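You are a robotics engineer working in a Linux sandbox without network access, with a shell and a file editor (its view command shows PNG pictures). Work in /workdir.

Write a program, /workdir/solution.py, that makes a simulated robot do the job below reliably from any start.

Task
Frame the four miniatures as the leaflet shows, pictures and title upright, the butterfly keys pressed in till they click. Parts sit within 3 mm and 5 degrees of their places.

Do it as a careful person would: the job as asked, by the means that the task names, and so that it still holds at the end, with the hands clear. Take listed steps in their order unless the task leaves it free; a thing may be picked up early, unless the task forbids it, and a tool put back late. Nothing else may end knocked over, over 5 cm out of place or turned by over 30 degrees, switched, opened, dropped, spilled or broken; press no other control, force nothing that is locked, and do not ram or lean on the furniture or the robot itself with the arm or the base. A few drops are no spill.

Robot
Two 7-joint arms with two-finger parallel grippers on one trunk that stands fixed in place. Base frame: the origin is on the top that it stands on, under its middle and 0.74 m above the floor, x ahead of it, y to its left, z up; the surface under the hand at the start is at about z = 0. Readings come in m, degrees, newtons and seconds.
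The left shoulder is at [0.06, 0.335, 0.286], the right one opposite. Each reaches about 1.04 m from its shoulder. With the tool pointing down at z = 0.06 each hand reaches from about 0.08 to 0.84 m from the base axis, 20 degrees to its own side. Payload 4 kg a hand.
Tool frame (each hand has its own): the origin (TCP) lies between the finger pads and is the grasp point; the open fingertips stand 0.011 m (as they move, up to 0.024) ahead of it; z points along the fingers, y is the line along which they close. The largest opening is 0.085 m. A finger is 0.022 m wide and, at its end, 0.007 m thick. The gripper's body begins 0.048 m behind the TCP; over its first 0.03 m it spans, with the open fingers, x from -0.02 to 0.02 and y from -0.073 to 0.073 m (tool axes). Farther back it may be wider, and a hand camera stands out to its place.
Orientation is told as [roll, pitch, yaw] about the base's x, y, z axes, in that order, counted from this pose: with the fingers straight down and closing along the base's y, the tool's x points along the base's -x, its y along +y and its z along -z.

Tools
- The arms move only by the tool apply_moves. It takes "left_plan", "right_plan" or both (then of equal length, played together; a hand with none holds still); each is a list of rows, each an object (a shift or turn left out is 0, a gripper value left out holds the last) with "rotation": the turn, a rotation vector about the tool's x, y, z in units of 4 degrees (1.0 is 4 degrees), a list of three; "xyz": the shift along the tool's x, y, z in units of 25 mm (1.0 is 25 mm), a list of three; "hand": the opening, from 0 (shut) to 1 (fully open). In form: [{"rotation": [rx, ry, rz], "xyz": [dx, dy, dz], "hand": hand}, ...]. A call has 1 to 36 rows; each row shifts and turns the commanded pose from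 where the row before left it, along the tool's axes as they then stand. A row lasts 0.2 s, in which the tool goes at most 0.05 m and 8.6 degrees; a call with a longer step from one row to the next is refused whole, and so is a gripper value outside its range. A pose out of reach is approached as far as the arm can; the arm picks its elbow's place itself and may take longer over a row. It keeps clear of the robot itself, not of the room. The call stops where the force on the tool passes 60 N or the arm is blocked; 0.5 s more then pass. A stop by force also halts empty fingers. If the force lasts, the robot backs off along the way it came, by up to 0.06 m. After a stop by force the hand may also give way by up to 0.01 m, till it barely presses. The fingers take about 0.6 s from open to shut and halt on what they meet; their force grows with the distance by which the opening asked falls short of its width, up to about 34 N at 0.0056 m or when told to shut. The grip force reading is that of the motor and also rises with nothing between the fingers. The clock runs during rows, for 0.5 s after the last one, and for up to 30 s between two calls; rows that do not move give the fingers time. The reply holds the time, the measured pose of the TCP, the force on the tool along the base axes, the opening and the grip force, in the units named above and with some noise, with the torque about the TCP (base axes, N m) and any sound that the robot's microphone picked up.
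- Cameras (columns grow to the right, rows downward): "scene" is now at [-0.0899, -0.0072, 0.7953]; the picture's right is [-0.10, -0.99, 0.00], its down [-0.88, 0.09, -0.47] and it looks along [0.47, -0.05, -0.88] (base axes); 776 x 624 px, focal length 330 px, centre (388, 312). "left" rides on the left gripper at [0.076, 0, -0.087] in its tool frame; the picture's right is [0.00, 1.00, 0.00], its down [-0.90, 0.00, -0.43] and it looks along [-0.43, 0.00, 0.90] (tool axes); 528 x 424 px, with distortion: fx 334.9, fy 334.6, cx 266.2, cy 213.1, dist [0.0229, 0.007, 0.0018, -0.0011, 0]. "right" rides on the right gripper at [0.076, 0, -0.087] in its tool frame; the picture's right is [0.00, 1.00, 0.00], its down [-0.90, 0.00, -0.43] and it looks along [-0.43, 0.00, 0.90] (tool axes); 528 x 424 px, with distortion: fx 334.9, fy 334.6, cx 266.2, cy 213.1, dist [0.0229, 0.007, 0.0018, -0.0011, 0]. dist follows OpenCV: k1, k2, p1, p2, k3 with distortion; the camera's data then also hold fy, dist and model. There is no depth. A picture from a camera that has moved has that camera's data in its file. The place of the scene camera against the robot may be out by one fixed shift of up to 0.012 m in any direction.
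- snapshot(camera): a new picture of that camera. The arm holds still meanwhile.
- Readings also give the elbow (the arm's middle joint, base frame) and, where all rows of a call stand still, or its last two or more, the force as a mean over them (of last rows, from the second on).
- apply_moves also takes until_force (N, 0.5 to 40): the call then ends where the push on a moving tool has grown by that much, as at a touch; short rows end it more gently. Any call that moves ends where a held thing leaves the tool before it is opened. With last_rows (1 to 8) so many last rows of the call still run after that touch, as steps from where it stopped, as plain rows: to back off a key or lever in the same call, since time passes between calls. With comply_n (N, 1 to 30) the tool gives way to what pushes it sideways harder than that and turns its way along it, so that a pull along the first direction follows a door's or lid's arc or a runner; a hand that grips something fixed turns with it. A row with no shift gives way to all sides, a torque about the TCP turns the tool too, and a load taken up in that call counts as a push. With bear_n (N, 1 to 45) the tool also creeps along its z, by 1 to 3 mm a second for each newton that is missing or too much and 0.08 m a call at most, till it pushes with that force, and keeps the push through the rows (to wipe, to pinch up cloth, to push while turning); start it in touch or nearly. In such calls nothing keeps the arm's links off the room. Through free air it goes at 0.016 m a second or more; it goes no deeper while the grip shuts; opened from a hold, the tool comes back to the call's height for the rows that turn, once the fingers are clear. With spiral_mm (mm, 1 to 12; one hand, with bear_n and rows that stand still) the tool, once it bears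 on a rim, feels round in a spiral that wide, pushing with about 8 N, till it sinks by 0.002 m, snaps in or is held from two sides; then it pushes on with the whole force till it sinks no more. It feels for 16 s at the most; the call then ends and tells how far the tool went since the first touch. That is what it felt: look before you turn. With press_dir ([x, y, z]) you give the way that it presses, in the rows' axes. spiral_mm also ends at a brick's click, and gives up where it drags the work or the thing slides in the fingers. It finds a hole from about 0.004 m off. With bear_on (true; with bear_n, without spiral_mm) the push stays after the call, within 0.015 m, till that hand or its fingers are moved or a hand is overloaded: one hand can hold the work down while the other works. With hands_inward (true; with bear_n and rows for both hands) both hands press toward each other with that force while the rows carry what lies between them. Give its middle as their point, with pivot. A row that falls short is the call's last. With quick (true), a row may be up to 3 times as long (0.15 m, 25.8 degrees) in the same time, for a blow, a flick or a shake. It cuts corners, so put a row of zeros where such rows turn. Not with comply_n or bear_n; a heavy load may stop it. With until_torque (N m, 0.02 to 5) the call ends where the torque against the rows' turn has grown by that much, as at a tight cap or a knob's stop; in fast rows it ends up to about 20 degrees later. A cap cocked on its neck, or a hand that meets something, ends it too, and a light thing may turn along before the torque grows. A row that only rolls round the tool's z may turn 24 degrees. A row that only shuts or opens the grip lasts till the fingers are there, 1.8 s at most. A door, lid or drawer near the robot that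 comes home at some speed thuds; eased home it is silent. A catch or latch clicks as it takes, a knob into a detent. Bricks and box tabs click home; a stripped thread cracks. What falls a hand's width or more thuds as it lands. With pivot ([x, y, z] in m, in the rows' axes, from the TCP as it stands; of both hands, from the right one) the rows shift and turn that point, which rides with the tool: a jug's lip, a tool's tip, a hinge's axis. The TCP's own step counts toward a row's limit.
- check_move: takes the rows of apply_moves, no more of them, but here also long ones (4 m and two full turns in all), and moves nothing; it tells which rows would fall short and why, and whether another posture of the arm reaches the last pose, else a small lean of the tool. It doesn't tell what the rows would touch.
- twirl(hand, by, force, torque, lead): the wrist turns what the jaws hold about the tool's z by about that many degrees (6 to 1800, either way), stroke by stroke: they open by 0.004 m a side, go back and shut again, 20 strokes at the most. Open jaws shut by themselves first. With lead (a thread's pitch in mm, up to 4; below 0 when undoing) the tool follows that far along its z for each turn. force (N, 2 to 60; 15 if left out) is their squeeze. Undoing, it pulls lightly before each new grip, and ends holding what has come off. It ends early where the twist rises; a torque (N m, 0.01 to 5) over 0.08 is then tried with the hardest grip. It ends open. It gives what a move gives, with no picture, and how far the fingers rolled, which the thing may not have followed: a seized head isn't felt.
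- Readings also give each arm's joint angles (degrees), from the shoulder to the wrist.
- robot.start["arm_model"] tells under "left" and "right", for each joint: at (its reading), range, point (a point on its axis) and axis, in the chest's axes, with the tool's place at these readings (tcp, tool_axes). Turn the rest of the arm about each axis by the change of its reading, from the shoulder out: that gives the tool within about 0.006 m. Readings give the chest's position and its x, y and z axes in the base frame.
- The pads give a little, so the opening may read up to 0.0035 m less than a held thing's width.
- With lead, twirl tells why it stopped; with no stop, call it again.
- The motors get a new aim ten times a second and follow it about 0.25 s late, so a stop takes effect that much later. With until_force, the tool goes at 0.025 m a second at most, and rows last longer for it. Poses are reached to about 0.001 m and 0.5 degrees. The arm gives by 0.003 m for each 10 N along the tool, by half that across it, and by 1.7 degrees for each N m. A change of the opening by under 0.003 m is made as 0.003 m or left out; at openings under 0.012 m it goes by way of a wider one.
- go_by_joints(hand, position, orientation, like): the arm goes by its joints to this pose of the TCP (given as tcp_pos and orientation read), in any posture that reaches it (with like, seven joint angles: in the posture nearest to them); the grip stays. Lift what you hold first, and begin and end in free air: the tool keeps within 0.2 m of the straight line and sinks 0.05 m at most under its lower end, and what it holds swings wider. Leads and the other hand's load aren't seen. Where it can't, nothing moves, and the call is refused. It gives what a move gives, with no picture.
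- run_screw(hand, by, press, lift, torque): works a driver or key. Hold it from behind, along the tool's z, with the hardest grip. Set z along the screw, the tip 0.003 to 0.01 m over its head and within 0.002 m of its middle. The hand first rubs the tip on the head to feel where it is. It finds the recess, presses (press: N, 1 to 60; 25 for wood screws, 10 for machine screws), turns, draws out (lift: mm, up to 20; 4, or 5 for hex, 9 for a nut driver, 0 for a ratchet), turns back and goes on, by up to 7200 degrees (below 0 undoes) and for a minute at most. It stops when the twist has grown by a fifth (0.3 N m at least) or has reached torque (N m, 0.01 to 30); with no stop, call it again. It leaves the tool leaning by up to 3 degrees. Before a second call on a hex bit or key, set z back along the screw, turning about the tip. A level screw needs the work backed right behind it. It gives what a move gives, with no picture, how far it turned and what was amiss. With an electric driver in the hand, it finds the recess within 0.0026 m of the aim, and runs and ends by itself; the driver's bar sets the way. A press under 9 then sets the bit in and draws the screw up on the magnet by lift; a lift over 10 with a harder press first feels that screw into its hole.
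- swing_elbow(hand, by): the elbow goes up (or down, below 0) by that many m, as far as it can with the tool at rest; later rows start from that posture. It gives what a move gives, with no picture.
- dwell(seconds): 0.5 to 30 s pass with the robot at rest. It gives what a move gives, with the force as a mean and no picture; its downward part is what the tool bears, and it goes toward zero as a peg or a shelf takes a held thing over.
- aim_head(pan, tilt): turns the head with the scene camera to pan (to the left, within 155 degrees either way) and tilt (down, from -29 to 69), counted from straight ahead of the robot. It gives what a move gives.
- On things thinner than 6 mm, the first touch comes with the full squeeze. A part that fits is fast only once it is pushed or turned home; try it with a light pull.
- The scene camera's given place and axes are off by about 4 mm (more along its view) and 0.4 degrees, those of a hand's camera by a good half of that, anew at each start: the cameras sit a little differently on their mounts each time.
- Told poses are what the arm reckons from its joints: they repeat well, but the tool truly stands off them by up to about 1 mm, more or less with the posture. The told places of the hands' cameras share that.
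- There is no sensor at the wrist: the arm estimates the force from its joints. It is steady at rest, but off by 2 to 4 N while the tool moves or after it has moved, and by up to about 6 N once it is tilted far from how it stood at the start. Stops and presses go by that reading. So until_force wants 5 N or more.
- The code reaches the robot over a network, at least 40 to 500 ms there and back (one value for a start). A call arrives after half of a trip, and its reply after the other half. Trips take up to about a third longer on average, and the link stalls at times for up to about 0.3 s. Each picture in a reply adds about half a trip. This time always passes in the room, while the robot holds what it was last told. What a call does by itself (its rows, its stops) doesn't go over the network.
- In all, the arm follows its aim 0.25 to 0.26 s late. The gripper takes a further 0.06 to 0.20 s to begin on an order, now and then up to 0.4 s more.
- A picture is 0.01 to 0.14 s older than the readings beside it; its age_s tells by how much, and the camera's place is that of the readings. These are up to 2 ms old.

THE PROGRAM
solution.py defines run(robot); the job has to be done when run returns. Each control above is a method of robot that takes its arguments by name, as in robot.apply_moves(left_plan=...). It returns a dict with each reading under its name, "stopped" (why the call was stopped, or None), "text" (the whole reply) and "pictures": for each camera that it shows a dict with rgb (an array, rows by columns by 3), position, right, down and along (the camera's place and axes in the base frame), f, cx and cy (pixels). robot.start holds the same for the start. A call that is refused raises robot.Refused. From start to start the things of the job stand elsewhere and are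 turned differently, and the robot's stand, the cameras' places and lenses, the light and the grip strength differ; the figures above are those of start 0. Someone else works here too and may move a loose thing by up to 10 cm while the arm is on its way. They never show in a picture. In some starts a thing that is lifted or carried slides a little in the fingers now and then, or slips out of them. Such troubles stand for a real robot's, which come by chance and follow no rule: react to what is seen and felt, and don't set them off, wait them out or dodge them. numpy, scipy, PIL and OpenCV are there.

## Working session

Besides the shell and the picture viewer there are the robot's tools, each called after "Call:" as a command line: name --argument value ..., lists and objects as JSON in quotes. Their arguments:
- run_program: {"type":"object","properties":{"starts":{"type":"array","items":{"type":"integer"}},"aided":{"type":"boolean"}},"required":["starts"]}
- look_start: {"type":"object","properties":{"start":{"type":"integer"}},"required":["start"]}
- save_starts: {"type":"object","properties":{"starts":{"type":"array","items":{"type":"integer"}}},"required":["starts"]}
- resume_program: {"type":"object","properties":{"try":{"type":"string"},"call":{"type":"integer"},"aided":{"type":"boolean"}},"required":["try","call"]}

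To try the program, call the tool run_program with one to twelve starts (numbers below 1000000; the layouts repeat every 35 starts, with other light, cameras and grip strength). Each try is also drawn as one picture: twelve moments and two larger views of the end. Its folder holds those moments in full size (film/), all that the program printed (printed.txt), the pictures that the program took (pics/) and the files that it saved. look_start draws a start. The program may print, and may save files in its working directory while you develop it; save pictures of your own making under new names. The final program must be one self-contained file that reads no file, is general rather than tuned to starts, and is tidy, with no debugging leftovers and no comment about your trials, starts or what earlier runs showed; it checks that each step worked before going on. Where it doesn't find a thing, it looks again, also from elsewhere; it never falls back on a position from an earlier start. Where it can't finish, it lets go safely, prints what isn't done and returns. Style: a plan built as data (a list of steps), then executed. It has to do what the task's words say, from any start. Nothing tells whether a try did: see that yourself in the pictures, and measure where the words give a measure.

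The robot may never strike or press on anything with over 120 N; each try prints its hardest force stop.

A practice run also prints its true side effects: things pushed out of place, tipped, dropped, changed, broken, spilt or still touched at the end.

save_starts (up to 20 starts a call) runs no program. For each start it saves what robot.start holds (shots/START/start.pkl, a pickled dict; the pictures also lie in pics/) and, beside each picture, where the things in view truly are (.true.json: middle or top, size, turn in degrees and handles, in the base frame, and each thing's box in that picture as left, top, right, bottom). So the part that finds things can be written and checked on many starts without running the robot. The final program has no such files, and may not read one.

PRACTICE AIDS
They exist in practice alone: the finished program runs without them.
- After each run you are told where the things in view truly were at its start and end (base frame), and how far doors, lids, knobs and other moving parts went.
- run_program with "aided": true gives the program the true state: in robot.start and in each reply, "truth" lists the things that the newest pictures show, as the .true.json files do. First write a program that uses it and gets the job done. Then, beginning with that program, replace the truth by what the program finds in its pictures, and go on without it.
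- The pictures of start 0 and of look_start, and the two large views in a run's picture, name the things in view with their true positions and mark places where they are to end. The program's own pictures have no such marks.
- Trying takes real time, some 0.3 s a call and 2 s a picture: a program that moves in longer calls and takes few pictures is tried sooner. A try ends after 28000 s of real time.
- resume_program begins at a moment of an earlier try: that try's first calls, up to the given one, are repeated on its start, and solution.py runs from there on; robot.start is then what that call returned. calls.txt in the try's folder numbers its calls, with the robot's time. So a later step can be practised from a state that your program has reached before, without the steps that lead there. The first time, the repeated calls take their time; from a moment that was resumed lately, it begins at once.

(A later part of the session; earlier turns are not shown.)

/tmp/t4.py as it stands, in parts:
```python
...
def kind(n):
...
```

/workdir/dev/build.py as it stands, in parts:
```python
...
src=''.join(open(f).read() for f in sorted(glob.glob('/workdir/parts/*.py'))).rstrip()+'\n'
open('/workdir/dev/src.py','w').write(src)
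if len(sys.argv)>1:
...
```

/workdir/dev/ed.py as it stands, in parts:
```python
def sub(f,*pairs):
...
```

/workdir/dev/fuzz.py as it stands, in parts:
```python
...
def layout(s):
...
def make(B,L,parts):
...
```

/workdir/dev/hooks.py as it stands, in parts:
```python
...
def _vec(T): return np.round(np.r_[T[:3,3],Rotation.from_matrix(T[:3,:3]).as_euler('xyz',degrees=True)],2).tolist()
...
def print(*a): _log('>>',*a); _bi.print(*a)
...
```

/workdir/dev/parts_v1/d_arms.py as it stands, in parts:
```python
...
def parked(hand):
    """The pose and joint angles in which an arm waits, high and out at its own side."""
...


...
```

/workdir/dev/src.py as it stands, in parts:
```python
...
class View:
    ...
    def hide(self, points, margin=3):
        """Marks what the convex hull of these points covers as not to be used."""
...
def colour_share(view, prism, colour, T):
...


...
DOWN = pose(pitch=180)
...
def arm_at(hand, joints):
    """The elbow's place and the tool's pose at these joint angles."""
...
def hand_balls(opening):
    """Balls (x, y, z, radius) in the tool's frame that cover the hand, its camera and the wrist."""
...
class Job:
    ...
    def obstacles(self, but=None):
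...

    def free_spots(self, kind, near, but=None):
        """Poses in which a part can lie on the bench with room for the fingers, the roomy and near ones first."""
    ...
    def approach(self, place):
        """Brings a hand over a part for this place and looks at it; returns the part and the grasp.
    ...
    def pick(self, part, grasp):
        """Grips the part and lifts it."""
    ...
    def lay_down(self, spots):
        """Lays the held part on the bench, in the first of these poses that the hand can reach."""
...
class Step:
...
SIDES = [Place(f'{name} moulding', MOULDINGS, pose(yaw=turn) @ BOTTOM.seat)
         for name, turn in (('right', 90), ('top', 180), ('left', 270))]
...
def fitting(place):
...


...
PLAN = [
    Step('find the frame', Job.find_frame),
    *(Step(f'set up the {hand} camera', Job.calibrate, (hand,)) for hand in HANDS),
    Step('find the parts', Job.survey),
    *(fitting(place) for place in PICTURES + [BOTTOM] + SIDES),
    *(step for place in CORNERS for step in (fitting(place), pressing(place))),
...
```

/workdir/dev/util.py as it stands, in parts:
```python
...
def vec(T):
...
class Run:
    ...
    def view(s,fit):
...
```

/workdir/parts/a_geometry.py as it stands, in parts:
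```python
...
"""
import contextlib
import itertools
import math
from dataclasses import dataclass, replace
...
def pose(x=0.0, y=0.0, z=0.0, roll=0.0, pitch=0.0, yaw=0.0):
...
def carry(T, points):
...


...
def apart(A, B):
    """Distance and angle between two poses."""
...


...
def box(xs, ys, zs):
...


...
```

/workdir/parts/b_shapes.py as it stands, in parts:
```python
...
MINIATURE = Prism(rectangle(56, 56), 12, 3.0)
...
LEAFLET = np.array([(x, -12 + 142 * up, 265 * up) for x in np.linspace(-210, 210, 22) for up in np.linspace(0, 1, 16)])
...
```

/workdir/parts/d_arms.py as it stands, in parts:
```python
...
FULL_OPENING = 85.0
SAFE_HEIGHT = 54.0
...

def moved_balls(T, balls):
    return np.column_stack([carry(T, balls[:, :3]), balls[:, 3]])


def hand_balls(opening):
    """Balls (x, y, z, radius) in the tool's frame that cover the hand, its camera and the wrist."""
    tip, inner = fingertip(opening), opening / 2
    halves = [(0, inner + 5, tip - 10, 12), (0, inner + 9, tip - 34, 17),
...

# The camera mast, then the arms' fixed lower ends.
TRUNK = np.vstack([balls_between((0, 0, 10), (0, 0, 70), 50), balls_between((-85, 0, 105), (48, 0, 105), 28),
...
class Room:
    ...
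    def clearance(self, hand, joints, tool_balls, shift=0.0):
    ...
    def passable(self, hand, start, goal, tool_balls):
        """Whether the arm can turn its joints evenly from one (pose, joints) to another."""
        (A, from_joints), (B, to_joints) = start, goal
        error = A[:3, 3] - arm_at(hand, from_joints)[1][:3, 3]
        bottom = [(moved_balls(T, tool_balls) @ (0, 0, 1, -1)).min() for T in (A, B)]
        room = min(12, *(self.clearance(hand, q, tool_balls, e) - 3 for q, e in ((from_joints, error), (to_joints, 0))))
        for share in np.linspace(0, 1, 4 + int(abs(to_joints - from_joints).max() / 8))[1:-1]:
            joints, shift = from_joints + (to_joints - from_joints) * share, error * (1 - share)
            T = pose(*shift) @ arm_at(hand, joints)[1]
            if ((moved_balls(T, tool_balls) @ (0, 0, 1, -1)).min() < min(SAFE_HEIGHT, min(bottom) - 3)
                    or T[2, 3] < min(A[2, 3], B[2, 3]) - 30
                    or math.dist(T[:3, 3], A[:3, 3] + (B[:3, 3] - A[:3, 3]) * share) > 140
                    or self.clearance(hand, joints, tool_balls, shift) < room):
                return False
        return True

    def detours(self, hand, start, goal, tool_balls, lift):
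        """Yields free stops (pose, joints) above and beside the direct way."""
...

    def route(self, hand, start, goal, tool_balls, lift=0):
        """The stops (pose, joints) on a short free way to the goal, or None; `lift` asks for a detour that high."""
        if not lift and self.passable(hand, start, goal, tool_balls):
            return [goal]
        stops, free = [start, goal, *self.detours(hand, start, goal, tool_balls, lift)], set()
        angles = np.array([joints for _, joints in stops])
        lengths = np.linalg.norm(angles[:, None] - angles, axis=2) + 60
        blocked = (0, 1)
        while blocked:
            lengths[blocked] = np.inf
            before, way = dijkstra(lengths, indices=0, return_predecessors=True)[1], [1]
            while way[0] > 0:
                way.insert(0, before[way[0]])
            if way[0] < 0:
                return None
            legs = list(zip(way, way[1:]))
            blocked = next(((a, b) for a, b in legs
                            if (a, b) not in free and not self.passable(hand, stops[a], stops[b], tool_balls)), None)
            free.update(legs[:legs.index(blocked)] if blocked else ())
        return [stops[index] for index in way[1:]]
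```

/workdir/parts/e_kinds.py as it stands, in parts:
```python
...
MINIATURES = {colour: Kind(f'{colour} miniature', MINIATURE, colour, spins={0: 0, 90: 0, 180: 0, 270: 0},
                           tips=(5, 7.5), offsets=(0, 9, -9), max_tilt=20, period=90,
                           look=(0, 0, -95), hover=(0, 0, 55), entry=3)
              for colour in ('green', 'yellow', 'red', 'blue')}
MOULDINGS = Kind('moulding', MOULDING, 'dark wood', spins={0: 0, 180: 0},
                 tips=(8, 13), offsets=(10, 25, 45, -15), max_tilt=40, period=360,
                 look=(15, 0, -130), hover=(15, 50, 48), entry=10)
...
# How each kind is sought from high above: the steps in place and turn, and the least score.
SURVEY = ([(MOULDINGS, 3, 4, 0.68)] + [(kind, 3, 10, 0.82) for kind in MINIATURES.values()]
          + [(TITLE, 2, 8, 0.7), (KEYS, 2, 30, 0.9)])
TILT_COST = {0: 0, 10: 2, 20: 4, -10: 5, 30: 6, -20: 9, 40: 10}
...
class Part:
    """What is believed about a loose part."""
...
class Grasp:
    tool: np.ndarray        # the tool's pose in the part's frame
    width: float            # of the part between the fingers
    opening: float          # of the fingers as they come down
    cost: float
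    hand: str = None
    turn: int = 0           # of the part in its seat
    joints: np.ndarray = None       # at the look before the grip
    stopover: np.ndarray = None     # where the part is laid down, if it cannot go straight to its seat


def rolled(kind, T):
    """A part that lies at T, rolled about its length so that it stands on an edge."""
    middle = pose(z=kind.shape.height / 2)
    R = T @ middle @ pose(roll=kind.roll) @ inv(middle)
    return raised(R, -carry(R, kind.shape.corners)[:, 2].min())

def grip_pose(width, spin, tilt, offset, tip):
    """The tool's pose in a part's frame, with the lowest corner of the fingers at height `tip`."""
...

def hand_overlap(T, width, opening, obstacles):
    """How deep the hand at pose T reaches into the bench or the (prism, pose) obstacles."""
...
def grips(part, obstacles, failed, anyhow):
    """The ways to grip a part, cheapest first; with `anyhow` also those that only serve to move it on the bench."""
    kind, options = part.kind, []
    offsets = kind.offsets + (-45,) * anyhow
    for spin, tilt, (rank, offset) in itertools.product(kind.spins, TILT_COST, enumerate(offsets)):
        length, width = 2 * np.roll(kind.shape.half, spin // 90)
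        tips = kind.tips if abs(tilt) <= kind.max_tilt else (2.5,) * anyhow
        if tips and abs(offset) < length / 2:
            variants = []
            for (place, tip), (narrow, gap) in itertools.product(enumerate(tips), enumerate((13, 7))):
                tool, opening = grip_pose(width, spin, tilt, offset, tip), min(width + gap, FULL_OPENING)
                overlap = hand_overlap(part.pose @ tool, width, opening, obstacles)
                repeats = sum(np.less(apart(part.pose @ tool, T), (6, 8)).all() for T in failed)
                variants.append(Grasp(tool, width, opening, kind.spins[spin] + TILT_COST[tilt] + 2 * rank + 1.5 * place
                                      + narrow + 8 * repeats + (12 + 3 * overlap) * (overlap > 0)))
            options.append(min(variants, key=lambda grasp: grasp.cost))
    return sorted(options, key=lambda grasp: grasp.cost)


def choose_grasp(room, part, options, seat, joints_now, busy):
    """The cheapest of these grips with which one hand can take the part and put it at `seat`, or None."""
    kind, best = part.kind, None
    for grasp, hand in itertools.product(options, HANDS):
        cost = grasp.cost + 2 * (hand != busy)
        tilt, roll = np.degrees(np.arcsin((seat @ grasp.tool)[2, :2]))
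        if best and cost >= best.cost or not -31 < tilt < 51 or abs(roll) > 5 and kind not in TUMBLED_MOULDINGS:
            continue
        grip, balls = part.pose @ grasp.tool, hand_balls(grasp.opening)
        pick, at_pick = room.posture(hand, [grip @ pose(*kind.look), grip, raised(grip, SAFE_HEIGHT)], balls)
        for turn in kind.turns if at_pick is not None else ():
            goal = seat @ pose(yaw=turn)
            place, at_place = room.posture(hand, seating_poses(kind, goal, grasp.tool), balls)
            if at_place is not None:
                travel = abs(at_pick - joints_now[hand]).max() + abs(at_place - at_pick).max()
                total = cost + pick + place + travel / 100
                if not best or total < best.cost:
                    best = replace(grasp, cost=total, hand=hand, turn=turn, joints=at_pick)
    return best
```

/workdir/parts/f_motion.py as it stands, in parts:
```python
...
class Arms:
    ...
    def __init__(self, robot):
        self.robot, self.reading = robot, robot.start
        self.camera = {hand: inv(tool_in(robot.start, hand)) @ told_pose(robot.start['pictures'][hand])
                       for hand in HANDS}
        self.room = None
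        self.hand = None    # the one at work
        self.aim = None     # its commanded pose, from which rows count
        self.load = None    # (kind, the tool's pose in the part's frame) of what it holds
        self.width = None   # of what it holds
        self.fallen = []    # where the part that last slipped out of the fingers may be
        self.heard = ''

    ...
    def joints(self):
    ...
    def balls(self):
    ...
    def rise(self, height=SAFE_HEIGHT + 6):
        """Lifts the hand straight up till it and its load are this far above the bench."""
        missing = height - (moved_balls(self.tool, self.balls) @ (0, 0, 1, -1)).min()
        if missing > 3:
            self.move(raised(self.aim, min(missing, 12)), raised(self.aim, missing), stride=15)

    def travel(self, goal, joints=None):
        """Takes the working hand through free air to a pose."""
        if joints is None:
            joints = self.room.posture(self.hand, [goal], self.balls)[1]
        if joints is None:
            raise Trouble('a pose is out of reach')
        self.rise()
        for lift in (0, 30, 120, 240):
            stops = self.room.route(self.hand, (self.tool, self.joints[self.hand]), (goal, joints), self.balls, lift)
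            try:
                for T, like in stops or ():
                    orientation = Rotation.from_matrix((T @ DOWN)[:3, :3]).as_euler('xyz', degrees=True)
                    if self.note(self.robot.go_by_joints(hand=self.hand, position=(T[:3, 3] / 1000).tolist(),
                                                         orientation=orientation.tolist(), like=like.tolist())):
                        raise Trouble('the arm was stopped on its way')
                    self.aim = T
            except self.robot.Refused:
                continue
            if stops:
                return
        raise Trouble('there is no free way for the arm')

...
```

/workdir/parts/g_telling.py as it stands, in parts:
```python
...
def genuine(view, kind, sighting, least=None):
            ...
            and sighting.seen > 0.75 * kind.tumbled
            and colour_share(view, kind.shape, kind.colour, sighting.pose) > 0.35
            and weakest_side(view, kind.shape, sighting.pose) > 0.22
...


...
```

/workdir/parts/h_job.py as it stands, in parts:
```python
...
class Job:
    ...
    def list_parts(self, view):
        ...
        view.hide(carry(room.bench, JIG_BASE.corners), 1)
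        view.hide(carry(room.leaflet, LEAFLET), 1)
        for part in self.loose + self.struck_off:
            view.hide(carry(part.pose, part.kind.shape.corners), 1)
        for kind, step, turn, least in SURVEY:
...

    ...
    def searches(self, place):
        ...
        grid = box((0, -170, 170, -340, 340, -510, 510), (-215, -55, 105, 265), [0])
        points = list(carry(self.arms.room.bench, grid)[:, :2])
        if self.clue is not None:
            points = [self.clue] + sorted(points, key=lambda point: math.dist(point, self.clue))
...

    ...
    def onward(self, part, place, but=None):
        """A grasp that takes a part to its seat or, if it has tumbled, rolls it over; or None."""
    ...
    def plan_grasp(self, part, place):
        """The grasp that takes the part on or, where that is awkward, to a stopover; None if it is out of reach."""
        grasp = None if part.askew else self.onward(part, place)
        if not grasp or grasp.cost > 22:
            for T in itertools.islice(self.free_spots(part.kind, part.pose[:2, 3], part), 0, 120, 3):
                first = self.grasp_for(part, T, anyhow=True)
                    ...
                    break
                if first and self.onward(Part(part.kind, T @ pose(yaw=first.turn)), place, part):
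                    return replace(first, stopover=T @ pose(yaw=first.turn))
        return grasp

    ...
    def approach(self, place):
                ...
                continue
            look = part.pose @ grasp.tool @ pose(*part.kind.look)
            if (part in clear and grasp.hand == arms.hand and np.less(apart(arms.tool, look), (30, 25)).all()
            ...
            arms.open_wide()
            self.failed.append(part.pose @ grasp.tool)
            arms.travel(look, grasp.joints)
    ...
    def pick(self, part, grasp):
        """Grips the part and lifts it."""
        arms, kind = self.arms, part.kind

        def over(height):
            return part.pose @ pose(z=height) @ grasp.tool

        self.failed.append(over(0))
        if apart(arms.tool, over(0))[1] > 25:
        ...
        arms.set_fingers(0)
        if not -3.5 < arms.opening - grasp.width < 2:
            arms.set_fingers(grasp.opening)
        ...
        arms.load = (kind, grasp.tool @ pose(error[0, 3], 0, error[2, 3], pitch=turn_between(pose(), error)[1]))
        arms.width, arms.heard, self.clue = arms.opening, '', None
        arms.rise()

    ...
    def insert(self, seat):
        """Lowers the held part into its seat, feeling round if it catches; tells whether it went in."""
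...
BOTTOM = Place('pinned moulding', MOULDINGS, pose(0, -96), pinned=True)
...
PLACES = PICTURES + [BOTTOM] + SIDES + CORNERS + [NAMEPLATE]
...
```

```bash
cd /workdir && cp -r parts dev/parts_v2 && python3 - <<'E'
import sys; sys.path.insert(0,'/workdir/dev')
from ed import sub
sub('parts/e_kinds.py',
"[(kind, 3, 10, 0.82) for kind in MINIATURES.values()]","[(kind, 3, 10, 0.62) for kind in MINIATURES.values()]",
"""    cost: float
    hand: str = None
""","""    cost: float
    lean: float = 0.0       # of the hand about the part's length; the shutting fingers tip the part as far
    hand: str = None
""",
"""if it cannot go straight to its seat

""","""if it cannot go straight to its seat

    def on(self, part, height=0.0):
        \"\"\"The tool's pose this high over the grip on a part.\"\"\"
        lift = self.opening / 2 * abs(math.sin(math.radians(self.lean)))
        return part.pose @ pose(z=lift, roll=self.lean) @ pose(z=height) @ self.tool

""",
"""    for spin, tilt, (rank, offset) in itertools.product(kind.spins, TILT_COST, enumerate(offsets)):
        length, width = 2 * np.roll(kind.shape.half, spin // 90)
        tips = kind.tips if abs(tilt) <= kind.max_tilt else (2.5,) * anyhow
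        if tips and abs(offset) < length / 2:
            variants = []
            for (place, tip), (narrow, gap) in itertools.product(enumerate(tips), enumerate((13, 7))):
                tool, opening = grip_pose(width, spin, tilt, offset, tip), min(width + gap, FULL_OPENING)
                overlap = hand_overlap(part.pose @ tool, width, opening, obstacles)
                repeats = sum(np.less(apart(part.pose @ tool, T), (6, 8)).all() for T in failed)
                variants.append(Grasp(tool, width, opening, kind.spins[spin] + TILT_COST[tilt] + 2 * rank + 1.5 * place
                                      + narrow + 8 * repeats + (12 + 3 * overlap) * (overlap > 0)))
            options.append(min(variants, key=lambda grasp: grasp.cost))
""","""    leans = (0, 15, -15) if anyhow and kind is MOULDINGS else (0,)
    for spin, tilt, lean, (rank, offset) in itertools.product(kind.spins, TILT_COST, leans, enumerate(offsets)):
        length, width = 2 * np.roll(kind.shape.half, spin // 90)
        tips = kind.tips if abs(tilt) <= kind.max_tilt and not lean else (2.5,) * anyhow
        if tips and abs(offset) < length / 2:
            variants = []
            for (place, tip), (narrow, gap) in itertools.product(enumerate(tips), enumerate((13, 7))):
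                cost = kind.spins[spin] + TILT_COST[tilt] + abs(lean) + 2 * rank + 1.5 * place + narrow
                grasp = Grasp(grip_pose(width, spin, tilt, offset, tip), width, min(width + gap, FULL_OPENING), cost, lean)
                overlap = hand_overlap(grasp.on(part), width, grasp.opening, obstacles)
                repeats = sum(np.less(apart(grasp.on(part), T), (6, 8)).all() for T in failed)
                variants.append(replace(grasp, cost=cost + 8 * repeats + (12 + 3 * overlap) * (overlap > 0)))
            options.append(min(variants, key=lambda grasp: grasp.cost))
""",
"grip, balls = part.pose @ grasp.tool, hand_balls","grip, balls = grasp.on(part), hand_balls")
sub('parts/g_telling.py',
"colour_share(view, kind.shape, kind.colour, sighting.pose) > 0.35","colour_share(view, kind.shape, kind.colour, sighting.pose) > (0.2 if kind.shape is MINIATURE else 0.35)")
sub('parts/h_job.py',
"""        view.hide(carry(room.leaflet, LEAFLET), 1)
""","""        view.hide(carry(room.leaflet, LEAFLET), 1)
        view.hide(MAST_FOOT, 1)
""",
"""        points = list(carry(self.arms.room.bench, grid)[:, :2])
""","""        points = [(x, y) for x, y, _ in carry(self.arms.room.bench, grid) if x > 50]
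""",
"""        if not grasp or grasp.cost > 22:
""","""        if not grasp or grasp.cost > 22 + 12 * part.kind.tumbled:
""",
"""                if first and self.onward(Part(part.kind, T @ pose(yaw=first.turn)), place, part):
""","""                then = first and self.onward(Part(part.kind, T @ pose(yaw=first.turn)), place, part)
                if then and (not grasp or then.cost + 8 < grasp.cost):
""",
"look = part.pose @ grasp.tool @ pose(*part.kind.look)","look = grasp.on(part) @ pose(*part.kind.look)",
"self.failed.append(part.pose @ grasp.tool)","self.failed.append(grasp.on(part))",
"""        arms, kind = self.arms, part.kind

        def over(height):
            return part.pose @ pose(z=height) @ grasp.tool

""","""        arms, kind, over = self.arms, part.kind, functools.partial(grasp.on, part)
""")
sub('parts/a_geometry.py',"import contextlib\n","import contextlib\nimport functools\n")
sub('parts/d_arms.py',
"""# The camera mast, then""","""MAST_FOOT = box((-60, 55), (-35, 35), (0, 125))
# The camera mast, then""",
"""def moved_balls(T, balls):
    return np.column_stack([carry(T, balls[:, :3]), balls[:, 3]])
""","""def moved_balls(T, balls):
    return np.column_stack([carry(T, balls[:, :3]), balls[:, 3]])


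def lowest(T, balls):
    return (moved_balls(T, balls) @ (0, 0, 1, -1)).min()
""",
"""        bottom = [(moved_balls(T, tool_balls) @ (0, 0, 1, -1)).min() for T in (A, B)]
""","""        floor = min(SAFE_HEIGHT, lowest(A, tool_balls) - 3, lowest(B, tool_balls) - 3)
""",
"""            if ((moved_balls(T, tool_balls) @ (0, 0, 1, -1)).min() < min(SAFE_HEIGHT, min(bottom) - 3)
                    or T[2, 3] < min(A[2, 3], B[2, 3]) - 30
""","""            if (lowest(T, tool_balls) < floor or T[2, 3] < min(A[2, 3], B[2, 3]) - 30
""",
"""    def route(self, hand, start, goal, tool_balls, lift=0):
        \"\"\"The stops (pose, joints) on a short free way to the goal, or None; `lift` asks for a detour that high.\"\"\"
        if not lift and self.passable(hand, start, goal, tool_balls):
            return [goal]
        stops, free = [start, goal, *self.detours(hand, start, goal, tool_balls, lift)], set()
""","""    def route(self, hand, start, goal, tool_balls, lift=0, trail=()):
        \"\"\"The stops (pose, joints) on a short free way to the goal, or None.

        `lift` asks for a detour that high; the way may also lead back over the stops in `trail`.\"\"\"
        if not lift and self.passable(hand, start, goal, tool_balls):
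            return [goal]
        trail = [(T, joints) for T, joints in trail
                 if lowest(T, tool_balls) > SAFE_HEIGHT and self.clearance(hand, joints, tool_balls) > 5]
        stops, free = [start, goal, *self.detours(hand, start, goal, tool_balls, lift), *trail], set()
""")
sub('parts/f_motion.py',
"""        self.load = None    #""","""        self.trail = []     # the stops (pose, joints) on its way since it was parked
        self.load = None    #""",
"height - (moved_balls(self.tool, self.balls) @ (0, 0, 1, -1)).min()","height - lowest(self.tool, self.balls)",
"""            stops = self.room.route(self.hand, (self.tool, self.joints[self.hand]), (goal, joints), self.balls, lift)
""","""            trail = [self.room.parked[self.hand], *self.trail[-8:]] if lift else []
            stops = self.room.route(self.hand, (self.tool, self.joints[self.hand]), (goal, joints), self.balls, lift, trail)
""",
"""                    self.aim = T
""","""                    self.aim = T
                    self.trail.append((T, like))
""",
"""        self.hand = None

""","""        self.hand, self.trail = None, []

""")
E
python3 dev/build.py; awk 'length>120{print FILENAME": "FNR}' parts/*.py; grep -n -E '>>|REFUSED' runs/026_start91/log.txt | head; grep -E '^[0-9]+ (go_by|apply)' runs/026_start91/log.txt | tail -8 | cut -c1-150
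```

```text
1772 lines
parts/e_kinds.py: 140
parts/f_motion.py: 126
68:>> fit the yellow miniature: the yellow miniature is no longer where it was
234:>> fit the pinned moulding: the moulding slipped out of the fingers
1073:>> fit the pinned moulding: no moulding is to be found within reach
1074:>> fit the pinned moulding: there is no free way for the arm
1075:>> fit the pinned moulding: there is no free way for the arm
1076:>> fit the pinned moulding: there is no free way for the arm
1077:>> fit the pinned moulding: there is no free way for the arm
1078:>> fit the pinned moulding: there is no free way for the arm
1079:>> fit the pinned moulding: there is no free way for the arm
1080:>> stand clear: there is no free way for the arm
221 apply r  t 623.9 [-87.8, 136.3, 173.5] [-0.2, 10.2, 45.2] F [0.3, -0.7, 1.0] w 84.8 0.1 [82, 40, -35, 83, 14, 68, 108]  
223 go_by r  t 638.7 [-87.4, 220.3, 173.1] [-0.2, 9.9, -45.0] F [-1.4, -4.4, 0.6] w 84.8 0.0 [84, 40, -31, 81, 18, 55, 18]  
225 apply r  t 640.4 [-52.4, 255.6, 173.0] [-0.3, 9.9, -45.0] F [-1.4, -2.9, 2.1] w 84.8 0.0 [82, 44, -31, 74, 18, 59, 24]  
227 go_by r  t 650.5 [-97.3, 156.3, 181.3] [-1.3, 13.4, -12.5] F [-1.2, -1.6, 0.2] w 84.8 0.1 [80, 36, -33, 90, 8, 54, 57]  
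228 go_by r  t 653.0 [109.3, 91.4, 180.9] [-1.1, 13.4, -12.5] F [-3.7, -1.2, -0.5] w 84.8 0.1 [46, 30, -40, 101, 7, 55, 82]  
229 go_by r  t 657.3 [128.8, -118.3, 180.8] [0.3, 10.1, 90.0] F [-2.0, 1.3, 1.3] w 84.8 0.1 [13, 34, -89, 126, 34, 69, 149]  
230 go_by r  t 660.0 [-64.9, -192.6, 173.8] [-0.2, 10.0, 90.0] F [-1.4, -1.0, 0.6] w 84.8 0.1 [52, 18, -85, 133, 14, 53, 124]  
232 apply r  t 661.6 [-115.3, -192.9, 173.9] [-0.3, 10.1, 90.0] F [-0.3, -0.8, 0.5] w 84.8 0.0 [71, 20, -75, 129, 14, 53, 114]  
```

```bash
cd /workdir && cat dev/x_mould.py dev/build.py && python3 - <<'E'
import sys; sys.path.insert(0,'/workdir/dev')
from ed import sub
sub('parts/e_kinds.py',
"lift = self.opening / 2 * abs(","lift = (self.opening / 2 + 7) * abs(",
"""                cost = kind.spins[spin] + TILT_COST[tilt] + abs(lean) + 2 * rank + 1.5 * place + narrow
                grasp = Grasp(grip_pose(width, spin, tilt, offset, tip), width, min(width + gap, FULL_OPENING), cost, lean)
                overlap = hand_overlap(grasp.on(part), width, grasp.opening, obstacles)
""","""                cost = kind.spins[spin] + TILT_COST[tilt] + abs(lean) + 2 * rank + 1.5 * place + narrow
                tool, opening = grip_pose(width, spin, tilt, offset, tip), min(width + gap, FULL_OPENING)
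                grasp = Grasp(tool, width, opening, cost, lean)
                overlap = hand_overlap(grasp.on(part), width, opening, obstacles)
""")
sub('parts/f_motion.py',
"""            trail = [self.room.parked[self.hand], *self.trail[-8:]] if lift else []
            stops = self.room.route(self.hand, (self.tool, self.joints[self.hand]), (goal, joints), self.balls, lift, trail)
""","""            start, trail = (self.tool, self.joints[self.hand]), [self.room.parked[self.hand], *self.trail[-8:]]
            stops = self.room.route(self.hand, start, (goal, joints), self.balls, lift, trail if lift else ())
""")
sub('parts/h_job.py',
"if not -3.5 < arms.opening - grasp.width < 2:","if not -3.5 < arms.opening - grasp.width < 2 + abs(grasp.lean) / 5:",
"arms.width, arms.heard, self.clue = arms.opening, '', None","arms.width, arms.heard, self.clue = min(arms.opening, grasp.width), '', None")
E
python3 dev/build.py; awk 'length>120{print FILENAME": "FNR}' parts/*.py
cat > /tmp/r91.py <<'E'
import sys; sys.path.insert(0,'/workdir/dev')
from fuzz import *
B,L,parts=layout(21)
for x,y,a in ((839,-23,98),(860,-23,90),(880,0,90),(900,-20,95),(900,-20,60),(839,-23,-82)):
    B,L,parts=layout(21)
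    p=[p for p in parts if p.pinned][0]; p.pose=pose(x,y,yaw=a)
    job=make(B,L,[q for q in parts if q.kind.shape is not MINIATURE]); job.filled=PLACES[:4]; t=time.time()
    g=job.plan_grasp(p,BOTTOM); print((x,y,a),g and (g.hand,round(g.cost),g.lean,vec(g.on(p)@DOWN),vec(g.stopover)),'%.1fs'%(time.time()-t))
# the stuck arm
job=make(B,L,parts); room=job.arms.room
Q=[(13,34,-89,126,34,69,149),(52,18,-85,133,14,53,124),(71,20,-75,129,14,53,114)]
Q=[(46,30,-40,101,7,55,82)]+Q
st=[(arm_at('right',np.array(q,float))[1],np.array(q,float)) for q in Q]
for trail in ((),st[:-1]):
    r=room.route('right',st[-1],room.parked['right'],hand_balls(85),30,trail); print(r and [q.round() for T,q in r])
print([room.clearance('right',q,hand_balls(85)) for T,q in st])
E
python3 /tmp/r91.py
```

```text
# dev: lets mouldings fall onto their sides, so that the program has to roll them upright
def _upset(job,place,roll):
    arms=job.arms
    for i in range(4):
        part,_=job.approach(place)
        if part.kind.tumbled: print('on side',_NAMES[id(part.kind.shape)]); return
        kind=part.kind; part.kind=replace(MOULDINGS,tips=(10,),offsets=(0,),max_tilt=0,tumbled=True,roll=roll*(70,60,78,66)[i]/66); TUMBLED_MOULDINGS.append(part.kind)
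        try:
            grasp=job.plan_grasp(part,place)
            if grasp is None: raise Trouble('hook: no grasp')
            arms.use(grasp.hand); arms.open_wide(); arms.travel(part.pose@grasp.tool@pose(*MOULDINGS.look))
            job.check_before_grip=lambda part:None
            try: job.pick(part,grasp)
            finally: del job.check_before_grip
        finally: TUMBLED_MOULDINGS.pop(); part.kind=kind
        arms.load=(kind,arms.load[1])
        T=grasp.stopover
        if lean_of(T)<5: job.lay_down([T]); continue
        arms.travel(raised(T@grasp.tool,60)); arms.move(raised(T@grasp.tool,(45,45,35,55)[i]))
        arms.load=None; job.loose.append(Part(kind,pose(*T[:2,3]),lost=True))
        arms.set_fingers(70); arms.move(arms.aim@pose(z=-25)); arms.rise()
        print('let fall',_vec(T))
PLAN[4:]=[Step('upset',_upset,(BOTTOM,-66),2),fitting(BOTTOM),Step('upset',_upset,(SIDES[0],66),2),fitting(SIDES[0]),
          Step('upset',_upset,(SIDES[1],-66),2),fitting(SIDES[1])]
_att=Job.attempt
def _attempt(job,step): return _att(job,step) or step.title=='upset'
Job.attempt=_attempt
_ld=Job.lay_down
def _lay(job,spots):
    k=job.arms.load[0]; _ld(job,spots); _log('>> laid',k.name,_NAMES.get(id(k.shape)),k.tumbled,_vec(job.loose[-1].pose),job.loose[-1].lost)
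Job.lay_down=_lay
import glob,sys
src=''.join(open(f).read() for f in sorted(glob.glob('/workdir/parts/*.py'))).rstrip()+'\n'
open('/workdir/dev/src.py','w').write(src)
if len(sys.argv)>1:
    if sys.argv[1]=='dev': src+='\n\n'+''.join(open('/workdir/dev/'+f).read() for f in ['hooks.py']+sys.argv[2:])
    open('/workdir/solution.py','w').write(src)
print(src.count('\n'),'lines')
1773 lines
(839, -23, 98) ('left', 31, -15, array([831.61, -22.47,  34.69, -17.19,  28.88,  89.5 ]), array([780.,  45.,   0.,   0.,   0., 120.])) 1.6s
(860, -23, 90) None 6.5s
(880, 0, 90) None 4.9s
(900, -20, 95) None 3.8s
(900, -20, 60) ('right', 26, 0, array([ 870.08,  -71.83,   32.77,    0.  ,   40.  , -120.  ]), array([780.,  90.,   0.,   0.,   0.,  60.])) 3.5s
(839, -23, -82) ('left', 32, 15, array([831.61, -22.47,  34.69, -17.19,  28.88,  89.5 ]), array([780.,  90.,   0.,   0.,   0., -60.])) 2.2s
None
[array([ 52.,  18., -85., 133.,  14.,  53., 124.]), array([ 14.,  16., -82., 124.,  16.,  65., 164.]), array([-19.,  16., -64.,  97.,  11.,  83.,  50.]), array([-70.,  10.,   0.,  83.,  -0.,  86.,  -0.])]
[np.float64(20.266666666666623), np.float64(20.266666666666623), np.float64(20.26666666666665), np.float64(20.26666666666665)]
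```

```bash
cd /workdir && sed -i 's/leans = (0, 15, -15)/leans = (0, 18, -18)/' parts/e_kinds.py && python3 dev/build.py && python3 /tmp/r91.py | head -6 && cat > dev/x_lean.py <<'E'
# dev: grips each moulding with a leaning hand, lays it down and then fits it
def _lean(job,place):
    def plan(part,place):
        arms=job.arms
        for T in itertools.islice(job.free_spots(part.kind,part.pose[:2,3],part),0,120,3):
            opts=[g for g in grips(part,job.obstacles(part),job.failed,True) if g.lean and abs(_vec(g.tool@DOWN)[4])>=(25 if place in (BOTTOM,SIDES[1]) else 0)]
            g=choose_grasp(arms.room,part,opts,T,arms.joints,arms.hand)
            if g: return replace(g,stopover=T)
    job.plan_grasp=plan
    try: part,grasp=job.approach(place)
    finally: del job.plan_grasp
    job.pick(part,grasp); print('leaned',grasp.lean,_vec(grasp.tool@DOWN)[4],'cost %.0f'%grasp.cost,'width %.1f'%job.arms.opening)
    job.lay_down([grasp.stopover]); print('laid',job.loose[-1].lost,_vec(job.loose[-1].pose))
PLAN[4:]=[s for p in [BOTTOM]+SIDES for s in (Step('lean',_lean,(p,),2),fitting(p))]
_att=Job.attempt
def _attempt(job,step): return _att(job,step) or step.title=='lean'
Job.attempt=_attempt
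E
python3 dev/build.py dev x_lean.py && python3 dev/smoke.py | cut -c1-150
```

```text
1773 lines
(839, -23, 98) ('left', 31, -18, array([830.73, -26.28,  35.72, -19.07,  18.98,  91.58]), array([780.,  45.,   0.,   0.,   0., 120.])) 2.3s
(860, -23, 90) ('right', 35, -18, array([851.35, -24.55,  35.75,  20.57,  28.39, -79.88]), array([720.,  90.,   0.,   0.,   0.,   0.])) 5.7s
(880, 0, 90) None 5.8s
(900, -20, 95) None 4.3s
(900, -20, 60) ('right', 26, 0, array([ 870.08,  -71.83,   32.77,    0.  ,   40.  , -120.  ]), array([780.,  90.,   0.,   0.,   0.,  60.])) 3.8s
(839, -23, -82) ('left', 33, 18, array([830.73, -26.28,  35.72, -19.07,  18.98,  91.58]), array([780.,  90.,   0.,   0.,   0., -60.])) 2.5s
1846 lines
167 {'right_face', 'held_pose', 'resting', 'lying'}
     fit held moulding [298.33, -58.6, 61.39, 0.19, -0.16, -90.01] d [2.68, -0.07, -1.59, -0.01, -0.06, -0.11] sup 0.78 seen 0.58
UNDEFINED x top
UNDEFINED up top
UNDEFINED side top
UNDEFINED y top
UNDEFINED z top
UNDEFINED balls top
UNDEFINED colour top
UNDEFINED shape top
UNDEFINED tips top
UNDEFINED kind top
UNDEFINED ways top
UNDEFINED name top
UNDEFINED turn top
UNDEFINED k top
UNDEFINED v top
UNDEFINED p top
UNDEFINED s top
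butterfly key 13 left cost 22 [ 176. -110.    5.   70.    0.  -90.] 0.1s
butterfly key 13 left cost 19 [440. 216.   5.  70.   0.   0.] 0.0s
butterfly key 12.4 left cost 18 [ 164. -270.    6.   70.    0.   90.] 0.4s
butterfly key 12.4 left cost 19 [440. 216.   6.  70.   0.   0.] 0.0s
butterfly key 22 left cost 18 [ 160. -270.    6.   70.    0.   90.] 0.4s
butterfly key 22 left cost 19 [440. 220.   6.  70.   0.   0.] 0.0s
title plate 9 left cost 22 [ 215. -314.    8.   70.    0. -180.] 0.3s
title plate 9 left cost 19 [440. 214.   8.  70.   0.   0.] 0.0s
title plate 18 left cost 23 [ 178. -110.    4.   70.    0.  -90.] 0.1s
title plate 18 left cost 19 [440. 218.   4.  70.   0.   0.] 0.0s
moulding 32 right cost 10 [ 158. -390.    8.   48.    0.   90.] 0.3s bench 0.0 [  1.  28.   9.  42.  14.  80.  91. 123.]
moulding 32 right cost 11 [ 158. -390.    8.   48.    0.   90.] 0.3s bench 0.0 [ 28.   1.  42.   9.  80.  14. 123.  91.]
moulding 32 right cost 11 [170. -70.   0.   0.   0. -90.] 3.5s bench 0.0 [ 15.  15.  34.  34.  70.  70. 163. 163.]
moulding 32 right cost 10 [ 158. -390.    8.   48.    0.   90.] 0.3s bench 0.0 [  1.  28.   9.  42.  14.  80.  91. 123.]
moulding 32 right cost 11 [ 158. -390.    8.   48.    0.   90.] 0.3s bench 0.0 [ 28.   1.  42.   9.  80.  14. 123.  91.]
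moulding 32 right cost 11 [170. -70.   0.   0.   0. -90.] 3.4s bench 0.0 [ 15.  15.  34.  34.  70.  70. 163. 163.]
```

Call:
run_program --starts '[21,3,12,91]' --aided true

```text
start 21: the program ran to its end; ended at 504 s after 193 calls; force stops 0; side effects: none; picture: runs/029_start21/film.png
truly, at the start (base frame, m): green miniature painting middle [0.358, 0.162, 0.006], turned -94.0 degrees; yellow miniature painting middle [0.616, 0.055, 0.006], turned -72.0 degrees; red miniature painting middle [0.601, -0.09, 0.006], turned -60.0 degrees; blue miniature painting middle [0.251, 0.149, 0.006], turned 17.0 degrees; pinned moulding middle [0.821, -0.039, 0.016], turned 104.0 degrees; moulding middle [0.147, -0.023, 0.011], turned 86.0 degrees; moulding middle [0.712, -0.073, 0.011], turned 104.0 degrees; moulding middle [0.252, -0.266, 0.011], turned 23.0 degrees; title plate middle [0.625, 0.167, 0.005], turned -98.0 degrees; butterfly key middle [0.401, -0.164, 0.007], turned 17.0 degrees; butterfly key middle [0.219, -0.015, 0.007], turned -141.0 degrees; butterfly key middle [0.272, -0.152, 0.007], turned 59.0 degrees; butterfly key middle [0.205, 0.036, 0.007], turned 9.0 degrees; leaflet middle [0.42, 0.319, 0.133], turned 0.0 degrees; frame back middle [0.42, -0.005, 0.015], turned 0.0 degrees
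truly, at the end (base frame, m): green miniature painting middle [0.358, 0.162, 0.006], turned -94.0 degrees; yellow miniature painting middle [0.616, 0.055, 0.006], turned -72.0 degrees; red miniature painting middle [0.601, -0.09, 0.006], turned -60.0 degrees; blue miniature painting middle [0.251, 0.149, 0.006], turned 17.0 degrees; pinned moulding middle [0.419, -0.101, 0.031], turned 0.0 degrees; moulding middle [0.419, 0.091, 0.026], turned 180.0 degrees; moulding middle [0.515, -0.004, 0.026], turned 90.0 degrees; moulding middle [0.323, -0.005, 0.026], turned -90.0 degrees; title plate middle [0.625, 0.167, 0.005], turned -98.0 degrees; butterfly key middle [0.401, -0.164, 0.007], turned 17.0 degrees; butterfly key middle [0.219, -0.015, 0.007], turned -141.0 degrees; butterfly key middle [0.272, -0.152, 0.007], turned 59.0 degrees; butterfly key middle [0.205, 0.036, 0.007], turned 9.0 degrees; leaflet middle [0.42, 0.319, 0.133], turned 0.0 degrees; frame back middle [0.419, -0.005, 0.015], turned 0.0 degrees
leaned -18 30.0 cost 29 width 33.4
laid True [779.93, 44.31, 0.0, 0.0, 0.0, 120.0]
leaned 18 10.0 cost 28 width 32.7
laid True [739.99, 89.37, 0.0, 0.0, 0.0, -60.0]
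leaned 18 30.0 cost 31 width 33.4
laid True [739.99, 89.37, 0.0, 0.0, 0.0, -60.0]
leaned -18 20.0 cost 28 width 32.7
laid True [699.66, -135.57, 0.0, 0.0, 0.0, -150.0]
The miniatures are framed.
calls 193 sim 504.4 real 866

start 3: the program ran to its end; ended at 483 s after 179 calls; force stops 0; side effects: none; picture: runs/029_start3/film.png
truly, at the start (base frame, m): green miniature painting middle [0.51, 0.181, 0.006], turned 91.0 degrees; yellow miniature painting middle [0.239, -0.057, 0.006], turned -90.0 degrees; red miniature painting middle [0.468, -0.046, 0.006], turned 1.0 degrees; blue miniature painting middle [0.434, 0.356, 0.006], turned -151.0 degrees; pinned moulding middle [0.243, -0.275, 0.016], turned 3.0 degrees; moulding middle [0.208, 0.458, 0.011], turned 41.0 degrees; moulding middle [0.402, -0.182, 0.011], turned 6.0 degrees; moulding middle [0.516, 0.343, 0.011], turned -95.0 degrees; title plate middle [0.611, -0.21, 0.005], turned 1.0 degrees; butterfly key middle [0.1, 0.215, 0.007], turned 139.0 degrees; butterfly key middle [0.095, 0.132, 0.007], turned -159.0 degrees; butterfly key middle [0.354, 0.479, 0.007], turned 39.0 degrees; butterfly key middle [0.438, 0.537, 0.007], turned 157.0 degrees; frame back middle [0.345, 0.13, 0.015], turned -90.0 degrees; leaflet middle [0.67, 0.161, 0.133], turned -90.0 degrees; shut pencil case middle [0.365, 0.685, 0.017], turned -82.0 degrees
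truly, at the end (base frame, m): green miniature painting middle [0.51, 0.181, 0.006], turned 91.0 degrees; yellow miniature painting middle [0.239, -0.057, 0.006], turned -90.0 degrees; red miniature painting middle [0.468, -0.046, 0.006], turned 1.0 degrees; blue miniature painting middle [0.434, 0.356, 0.006], turned -151.0 degrees; pinned moulding middle [0.249, 0.13, 0.031], turned -90.0 degrees; moulding middle [0.441, 0.129, 0.026], turned 90.0 degrees; moulding middle [0.344, 0.034, 0.026], turned 0.0 degrees; moulding middle [0.346, 0.226, 0.026], turned 180.0 degrees; title plate middle [0.611, -0.21, 0.005], turned 1.0 degrees; butterfly key middle [0.1, 0.215, 0.007], turned 139.0 degrees; butterfly key middle [0.095, 0.132, 0.007], turned -159.0 degrees; butterfly key middle [0.354, 0.479, 0.007], turned 39.0 degrees; butterfly key middle [0.438, 0.537, 0.007], turned 157.0 degrees; shut pencil case middle [0.365, 0.685, 0.017], turned -82.0 degrees; sketchbook middle [0.355, -0.765, 0.009], turned -85.0 degrees
lean: the moulding is no longer where it was
leaned -18 30.0 cost 33 width 34.0
laid True [261.84, 350.37, 0.0, 0.0, 0.0, -150.0]
leaned -18 -0.0 cost 23 width 33.7
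laid True [393.38, -190.48, 0.0, 0.0, 0.0, 0.0]
leaned 18 30.0 cost 30 width 32.9
laid True [217.48, 450.65, 0.0, 0.0, 0.0, 60.0]
leaned 18 20.0 cost 33 width 32.6
laid True [307.09, 390.08, 0.0, 0.0, 0.0, 120.0]
The miniatures are framed.
calls 179 sim 482.8 real 744

start 12: the program ran to its end; ended at 404 s after 174 calls; force stops 0; side effects: none; picture: runs/029_start12/film.png
truly, at the start (base frame, m): green miniature painting middle [0.072, 0.233, 0.006], turned 66.0 degrees; yellow miniature painting middle [0.202, -0.107, 0.006], turned 163.0 degrees; red miniature painting middle [0.575, -0.145, 0.006], turned -178.0 degrees; blue miniature painting middle [0.31, 0.294, 0.006], turned -6.0 degrees; pinned moulding middle [0.236, -0.274, 0.016], turned 4.0 degrees; moulding middle [0.333, 0.384, 0.011], turned 176.0 degrees; moulding middle [0.349, -0.213, 0.011], turned 2.0 degrees; moulding middle [0.439, 0.476, 0.011], turned 1.0 degrees; title plate middle [0.41, -0.118, 0.005], turned 119.0 degrees; butterfly key middle [0.536, 0.362, 0.007], turned 35.0 degrees; butterfly key middle [0.241, 0.471, 0.007], turned -21.0 degrees; butterfly key middle [0.372, 0.54, 0.007], turned 139.0 degrees; butterfly key middle [0.232, 0.283, 0.007], turned -54.0 degrees; frame back middle [0.345, 0.13, 0.015], turned -90.0 degrees; shut pencil case middle [0.365, 0.685, 0.017], turned -82.0 degrees; leaflet middle [0.669, 0.13, 0.133], turned -90.0 degrees
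truly, at the end (base frame, m): green miniature painting middle [0.072, 0.233, 0.006], turned 66.0 degrees; yellow miniature painting middle [0.202, -0.107, 0.006], turned 163.0 degrees; red miniature painting middle [0.575, -0.145, 0.006], turned -178.0 degrees; blue miniature painting middle [0.31, 0.294, 0.006], turned -6.0 degrees; pinned moulding middle [0.249, 0.13, 0.031], turned -90.0 degrees; moulding middle [0.345, 0.227, 0.026], turned -180.0 degrees; moulding middle [0.346, 0.034, 0.026], turned 0.0 degrees; moulding middle [0.442, 0.13, 0.026], turned 90.0 degrees; title plate middle [0.41, -0.118, 0.005], turned 119.0 degrees; butterfly key middle [0.536, 0.362, 0.007], turned 35.0 degrees; butterfly key middle [0.241, 0.471, 0.007], turned -21.0 degrees; butterfly key middle [0.372, 0.54, 0.007], turned 139.0 degrees; butterfly key middle [0.232, 0.283, 0.007], turned -54.0 degrees; shut pencil case middle [0.365, 0.685, 0.017], turned -82.0 degrees; sketchbook middle [0.355, -0.765, 0.009], turned -85.0 degrees
lean: the moulding is no longer where it was
leaned -18 30.0 cost 29 width 34.0
laid True [485.45, -108.66, 0.0, 0.0, 0.0, 90.0]
leaned -18 -0.0 cost 24 width 33.6
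laid True [438.26, 491.17, 0.0, 0.0, 0.0, -150.0]
leaned -18 30.0 cost 36 width 33.6
laid True [350.68, -169.15, 0.0, 0.0, 0.0, 120.0]
leaned 18 -0.0 cost 23 width 33.2
laid True [350.68, -169.15, 0.0, 0.0, 0.0, 120.0]
The miniatures are framed.
calls 174 sim 403.8 real 667

start 91: the program ran to its end; ended at 759 s after 273 calls; force stops 0; side effects: none; picture: runs/029_start91/film.png
truly, at the start (base frame, m): green miniature painting middle [0.358, 0.162, 0.006], turned -94.0 degrees; yellow miniature painting middle [0.616, 0.054, 0.006], turned -73.0 degrees; red miniature painting middle [0.6, -0.09, 0.006], turned -60.0 degrees; blue miniature painting middle [0.251, 0.149, 0.006], turned 17.0 degrees; pinned moulding middle [0.821, -0.039, 0.016], turned 104.0 degrees; moulding middle [0.147, -0.023, 0.011], turned 86.0 degrees; moulding middle [0.712, -0.073, 0.011], turned 104.0 degrees; moulding middle [0.251, -0.266, 0.011], turned 23.0 degrees; title plate middle [0.625, 0.167, 0.005], turned -98.0 degrees; butterfly key middle [0.401, -0.164, 0.007], turned 17.0 degrees; butterfly key middle [0.219, -0.015, 0.007], turned -142.0 degrees; butterfly key middle [0.272, -0.152, 0.007], turned 59.0 degrees; butterfly key middle [0.205, 0.036, 0.007], turned 9.0 degrees; leaflet middle [0.42, 0.319, 0.133], turned 0.0 degrees; frame back middle [0.42, -0.005, 0.015], turned 0.0 degrees
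truly, at the end (base frame, m): green miniature painting middle [0.358, 0.162, 0.006], turned -94.0 degrees; yellow miniature painting middle [0.616, 0.054, 0.006], turned -73.0 degrees; red miniature painting middle [0.6, -0.09, 0.006], turned -60.0 degrees; blue miniature painting middle [0.251, 0.149, 0.006], turned 17.0 degrees; pinned moulding middle [0.419, -0.101, 0.031], turned 0.0 degrees; moulding middle [0.419, 0.091, 0.026], turned 180.0 degrees; moulding middle [0.515, -0.005, 0.026], turned 90.0 degrees; moulding middle [0.251, -0.266, 0.011], turned 23.0 degrees; title plate middle [0.625, 0.167, 0.005], turned -98.0 degrees; butterfly key middle [0.401, -0.164, 0.007], turned 17.0 degrees; butterfly key middle [0.219, -0.015, 0.007], turned -142.0 degrees; butterfly key middle [0.272, -0.152, 0.007], turned 59.0 degrees; butterfly key middle [0.205, 0.036, 0.007], turned 9.0 degrees; leaflet middle [0.42, 0.319, 0.133], turned 0.0 degrees; frame back middle [0.419, -0.005, 0.015], turned 0.0 degrees
leaned -18 30.0 cost 29 width 33.6
laid True [780.41, 44.02, 0.0, 0.0, 0.0, 120.0]
leaned 18 20.0 cost 30 width 32.5
laid True [760.4, 89.02, 0.0, 0.0, 0.0, -60.0]
leaned 18 30.0 cost 31 width 32.5
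laid True [780.4, 89.02, 0.0, 0.0, 0.0, -60.0]
lean: the moulding is no longer where it was
lean: the fingers did not close on the moulding
fit the left moulding: the moulding is no longer where it was
fit the left moulding: the moulding is no longer where it was
fit the left moulding: the moulding is no longer where it was
fit the left moulding: the moulding is no longer where it was
fit the left moulding: the moulding is no longer where it was
fit the left moulding: the moulding is no longer where it was
fit the left moulding: the moulding is no longer where it was
fit the left moulding: the moulding is no longer where it was
Not done: fit the left moulding
calls 273 sim 758.9 real 1258
```

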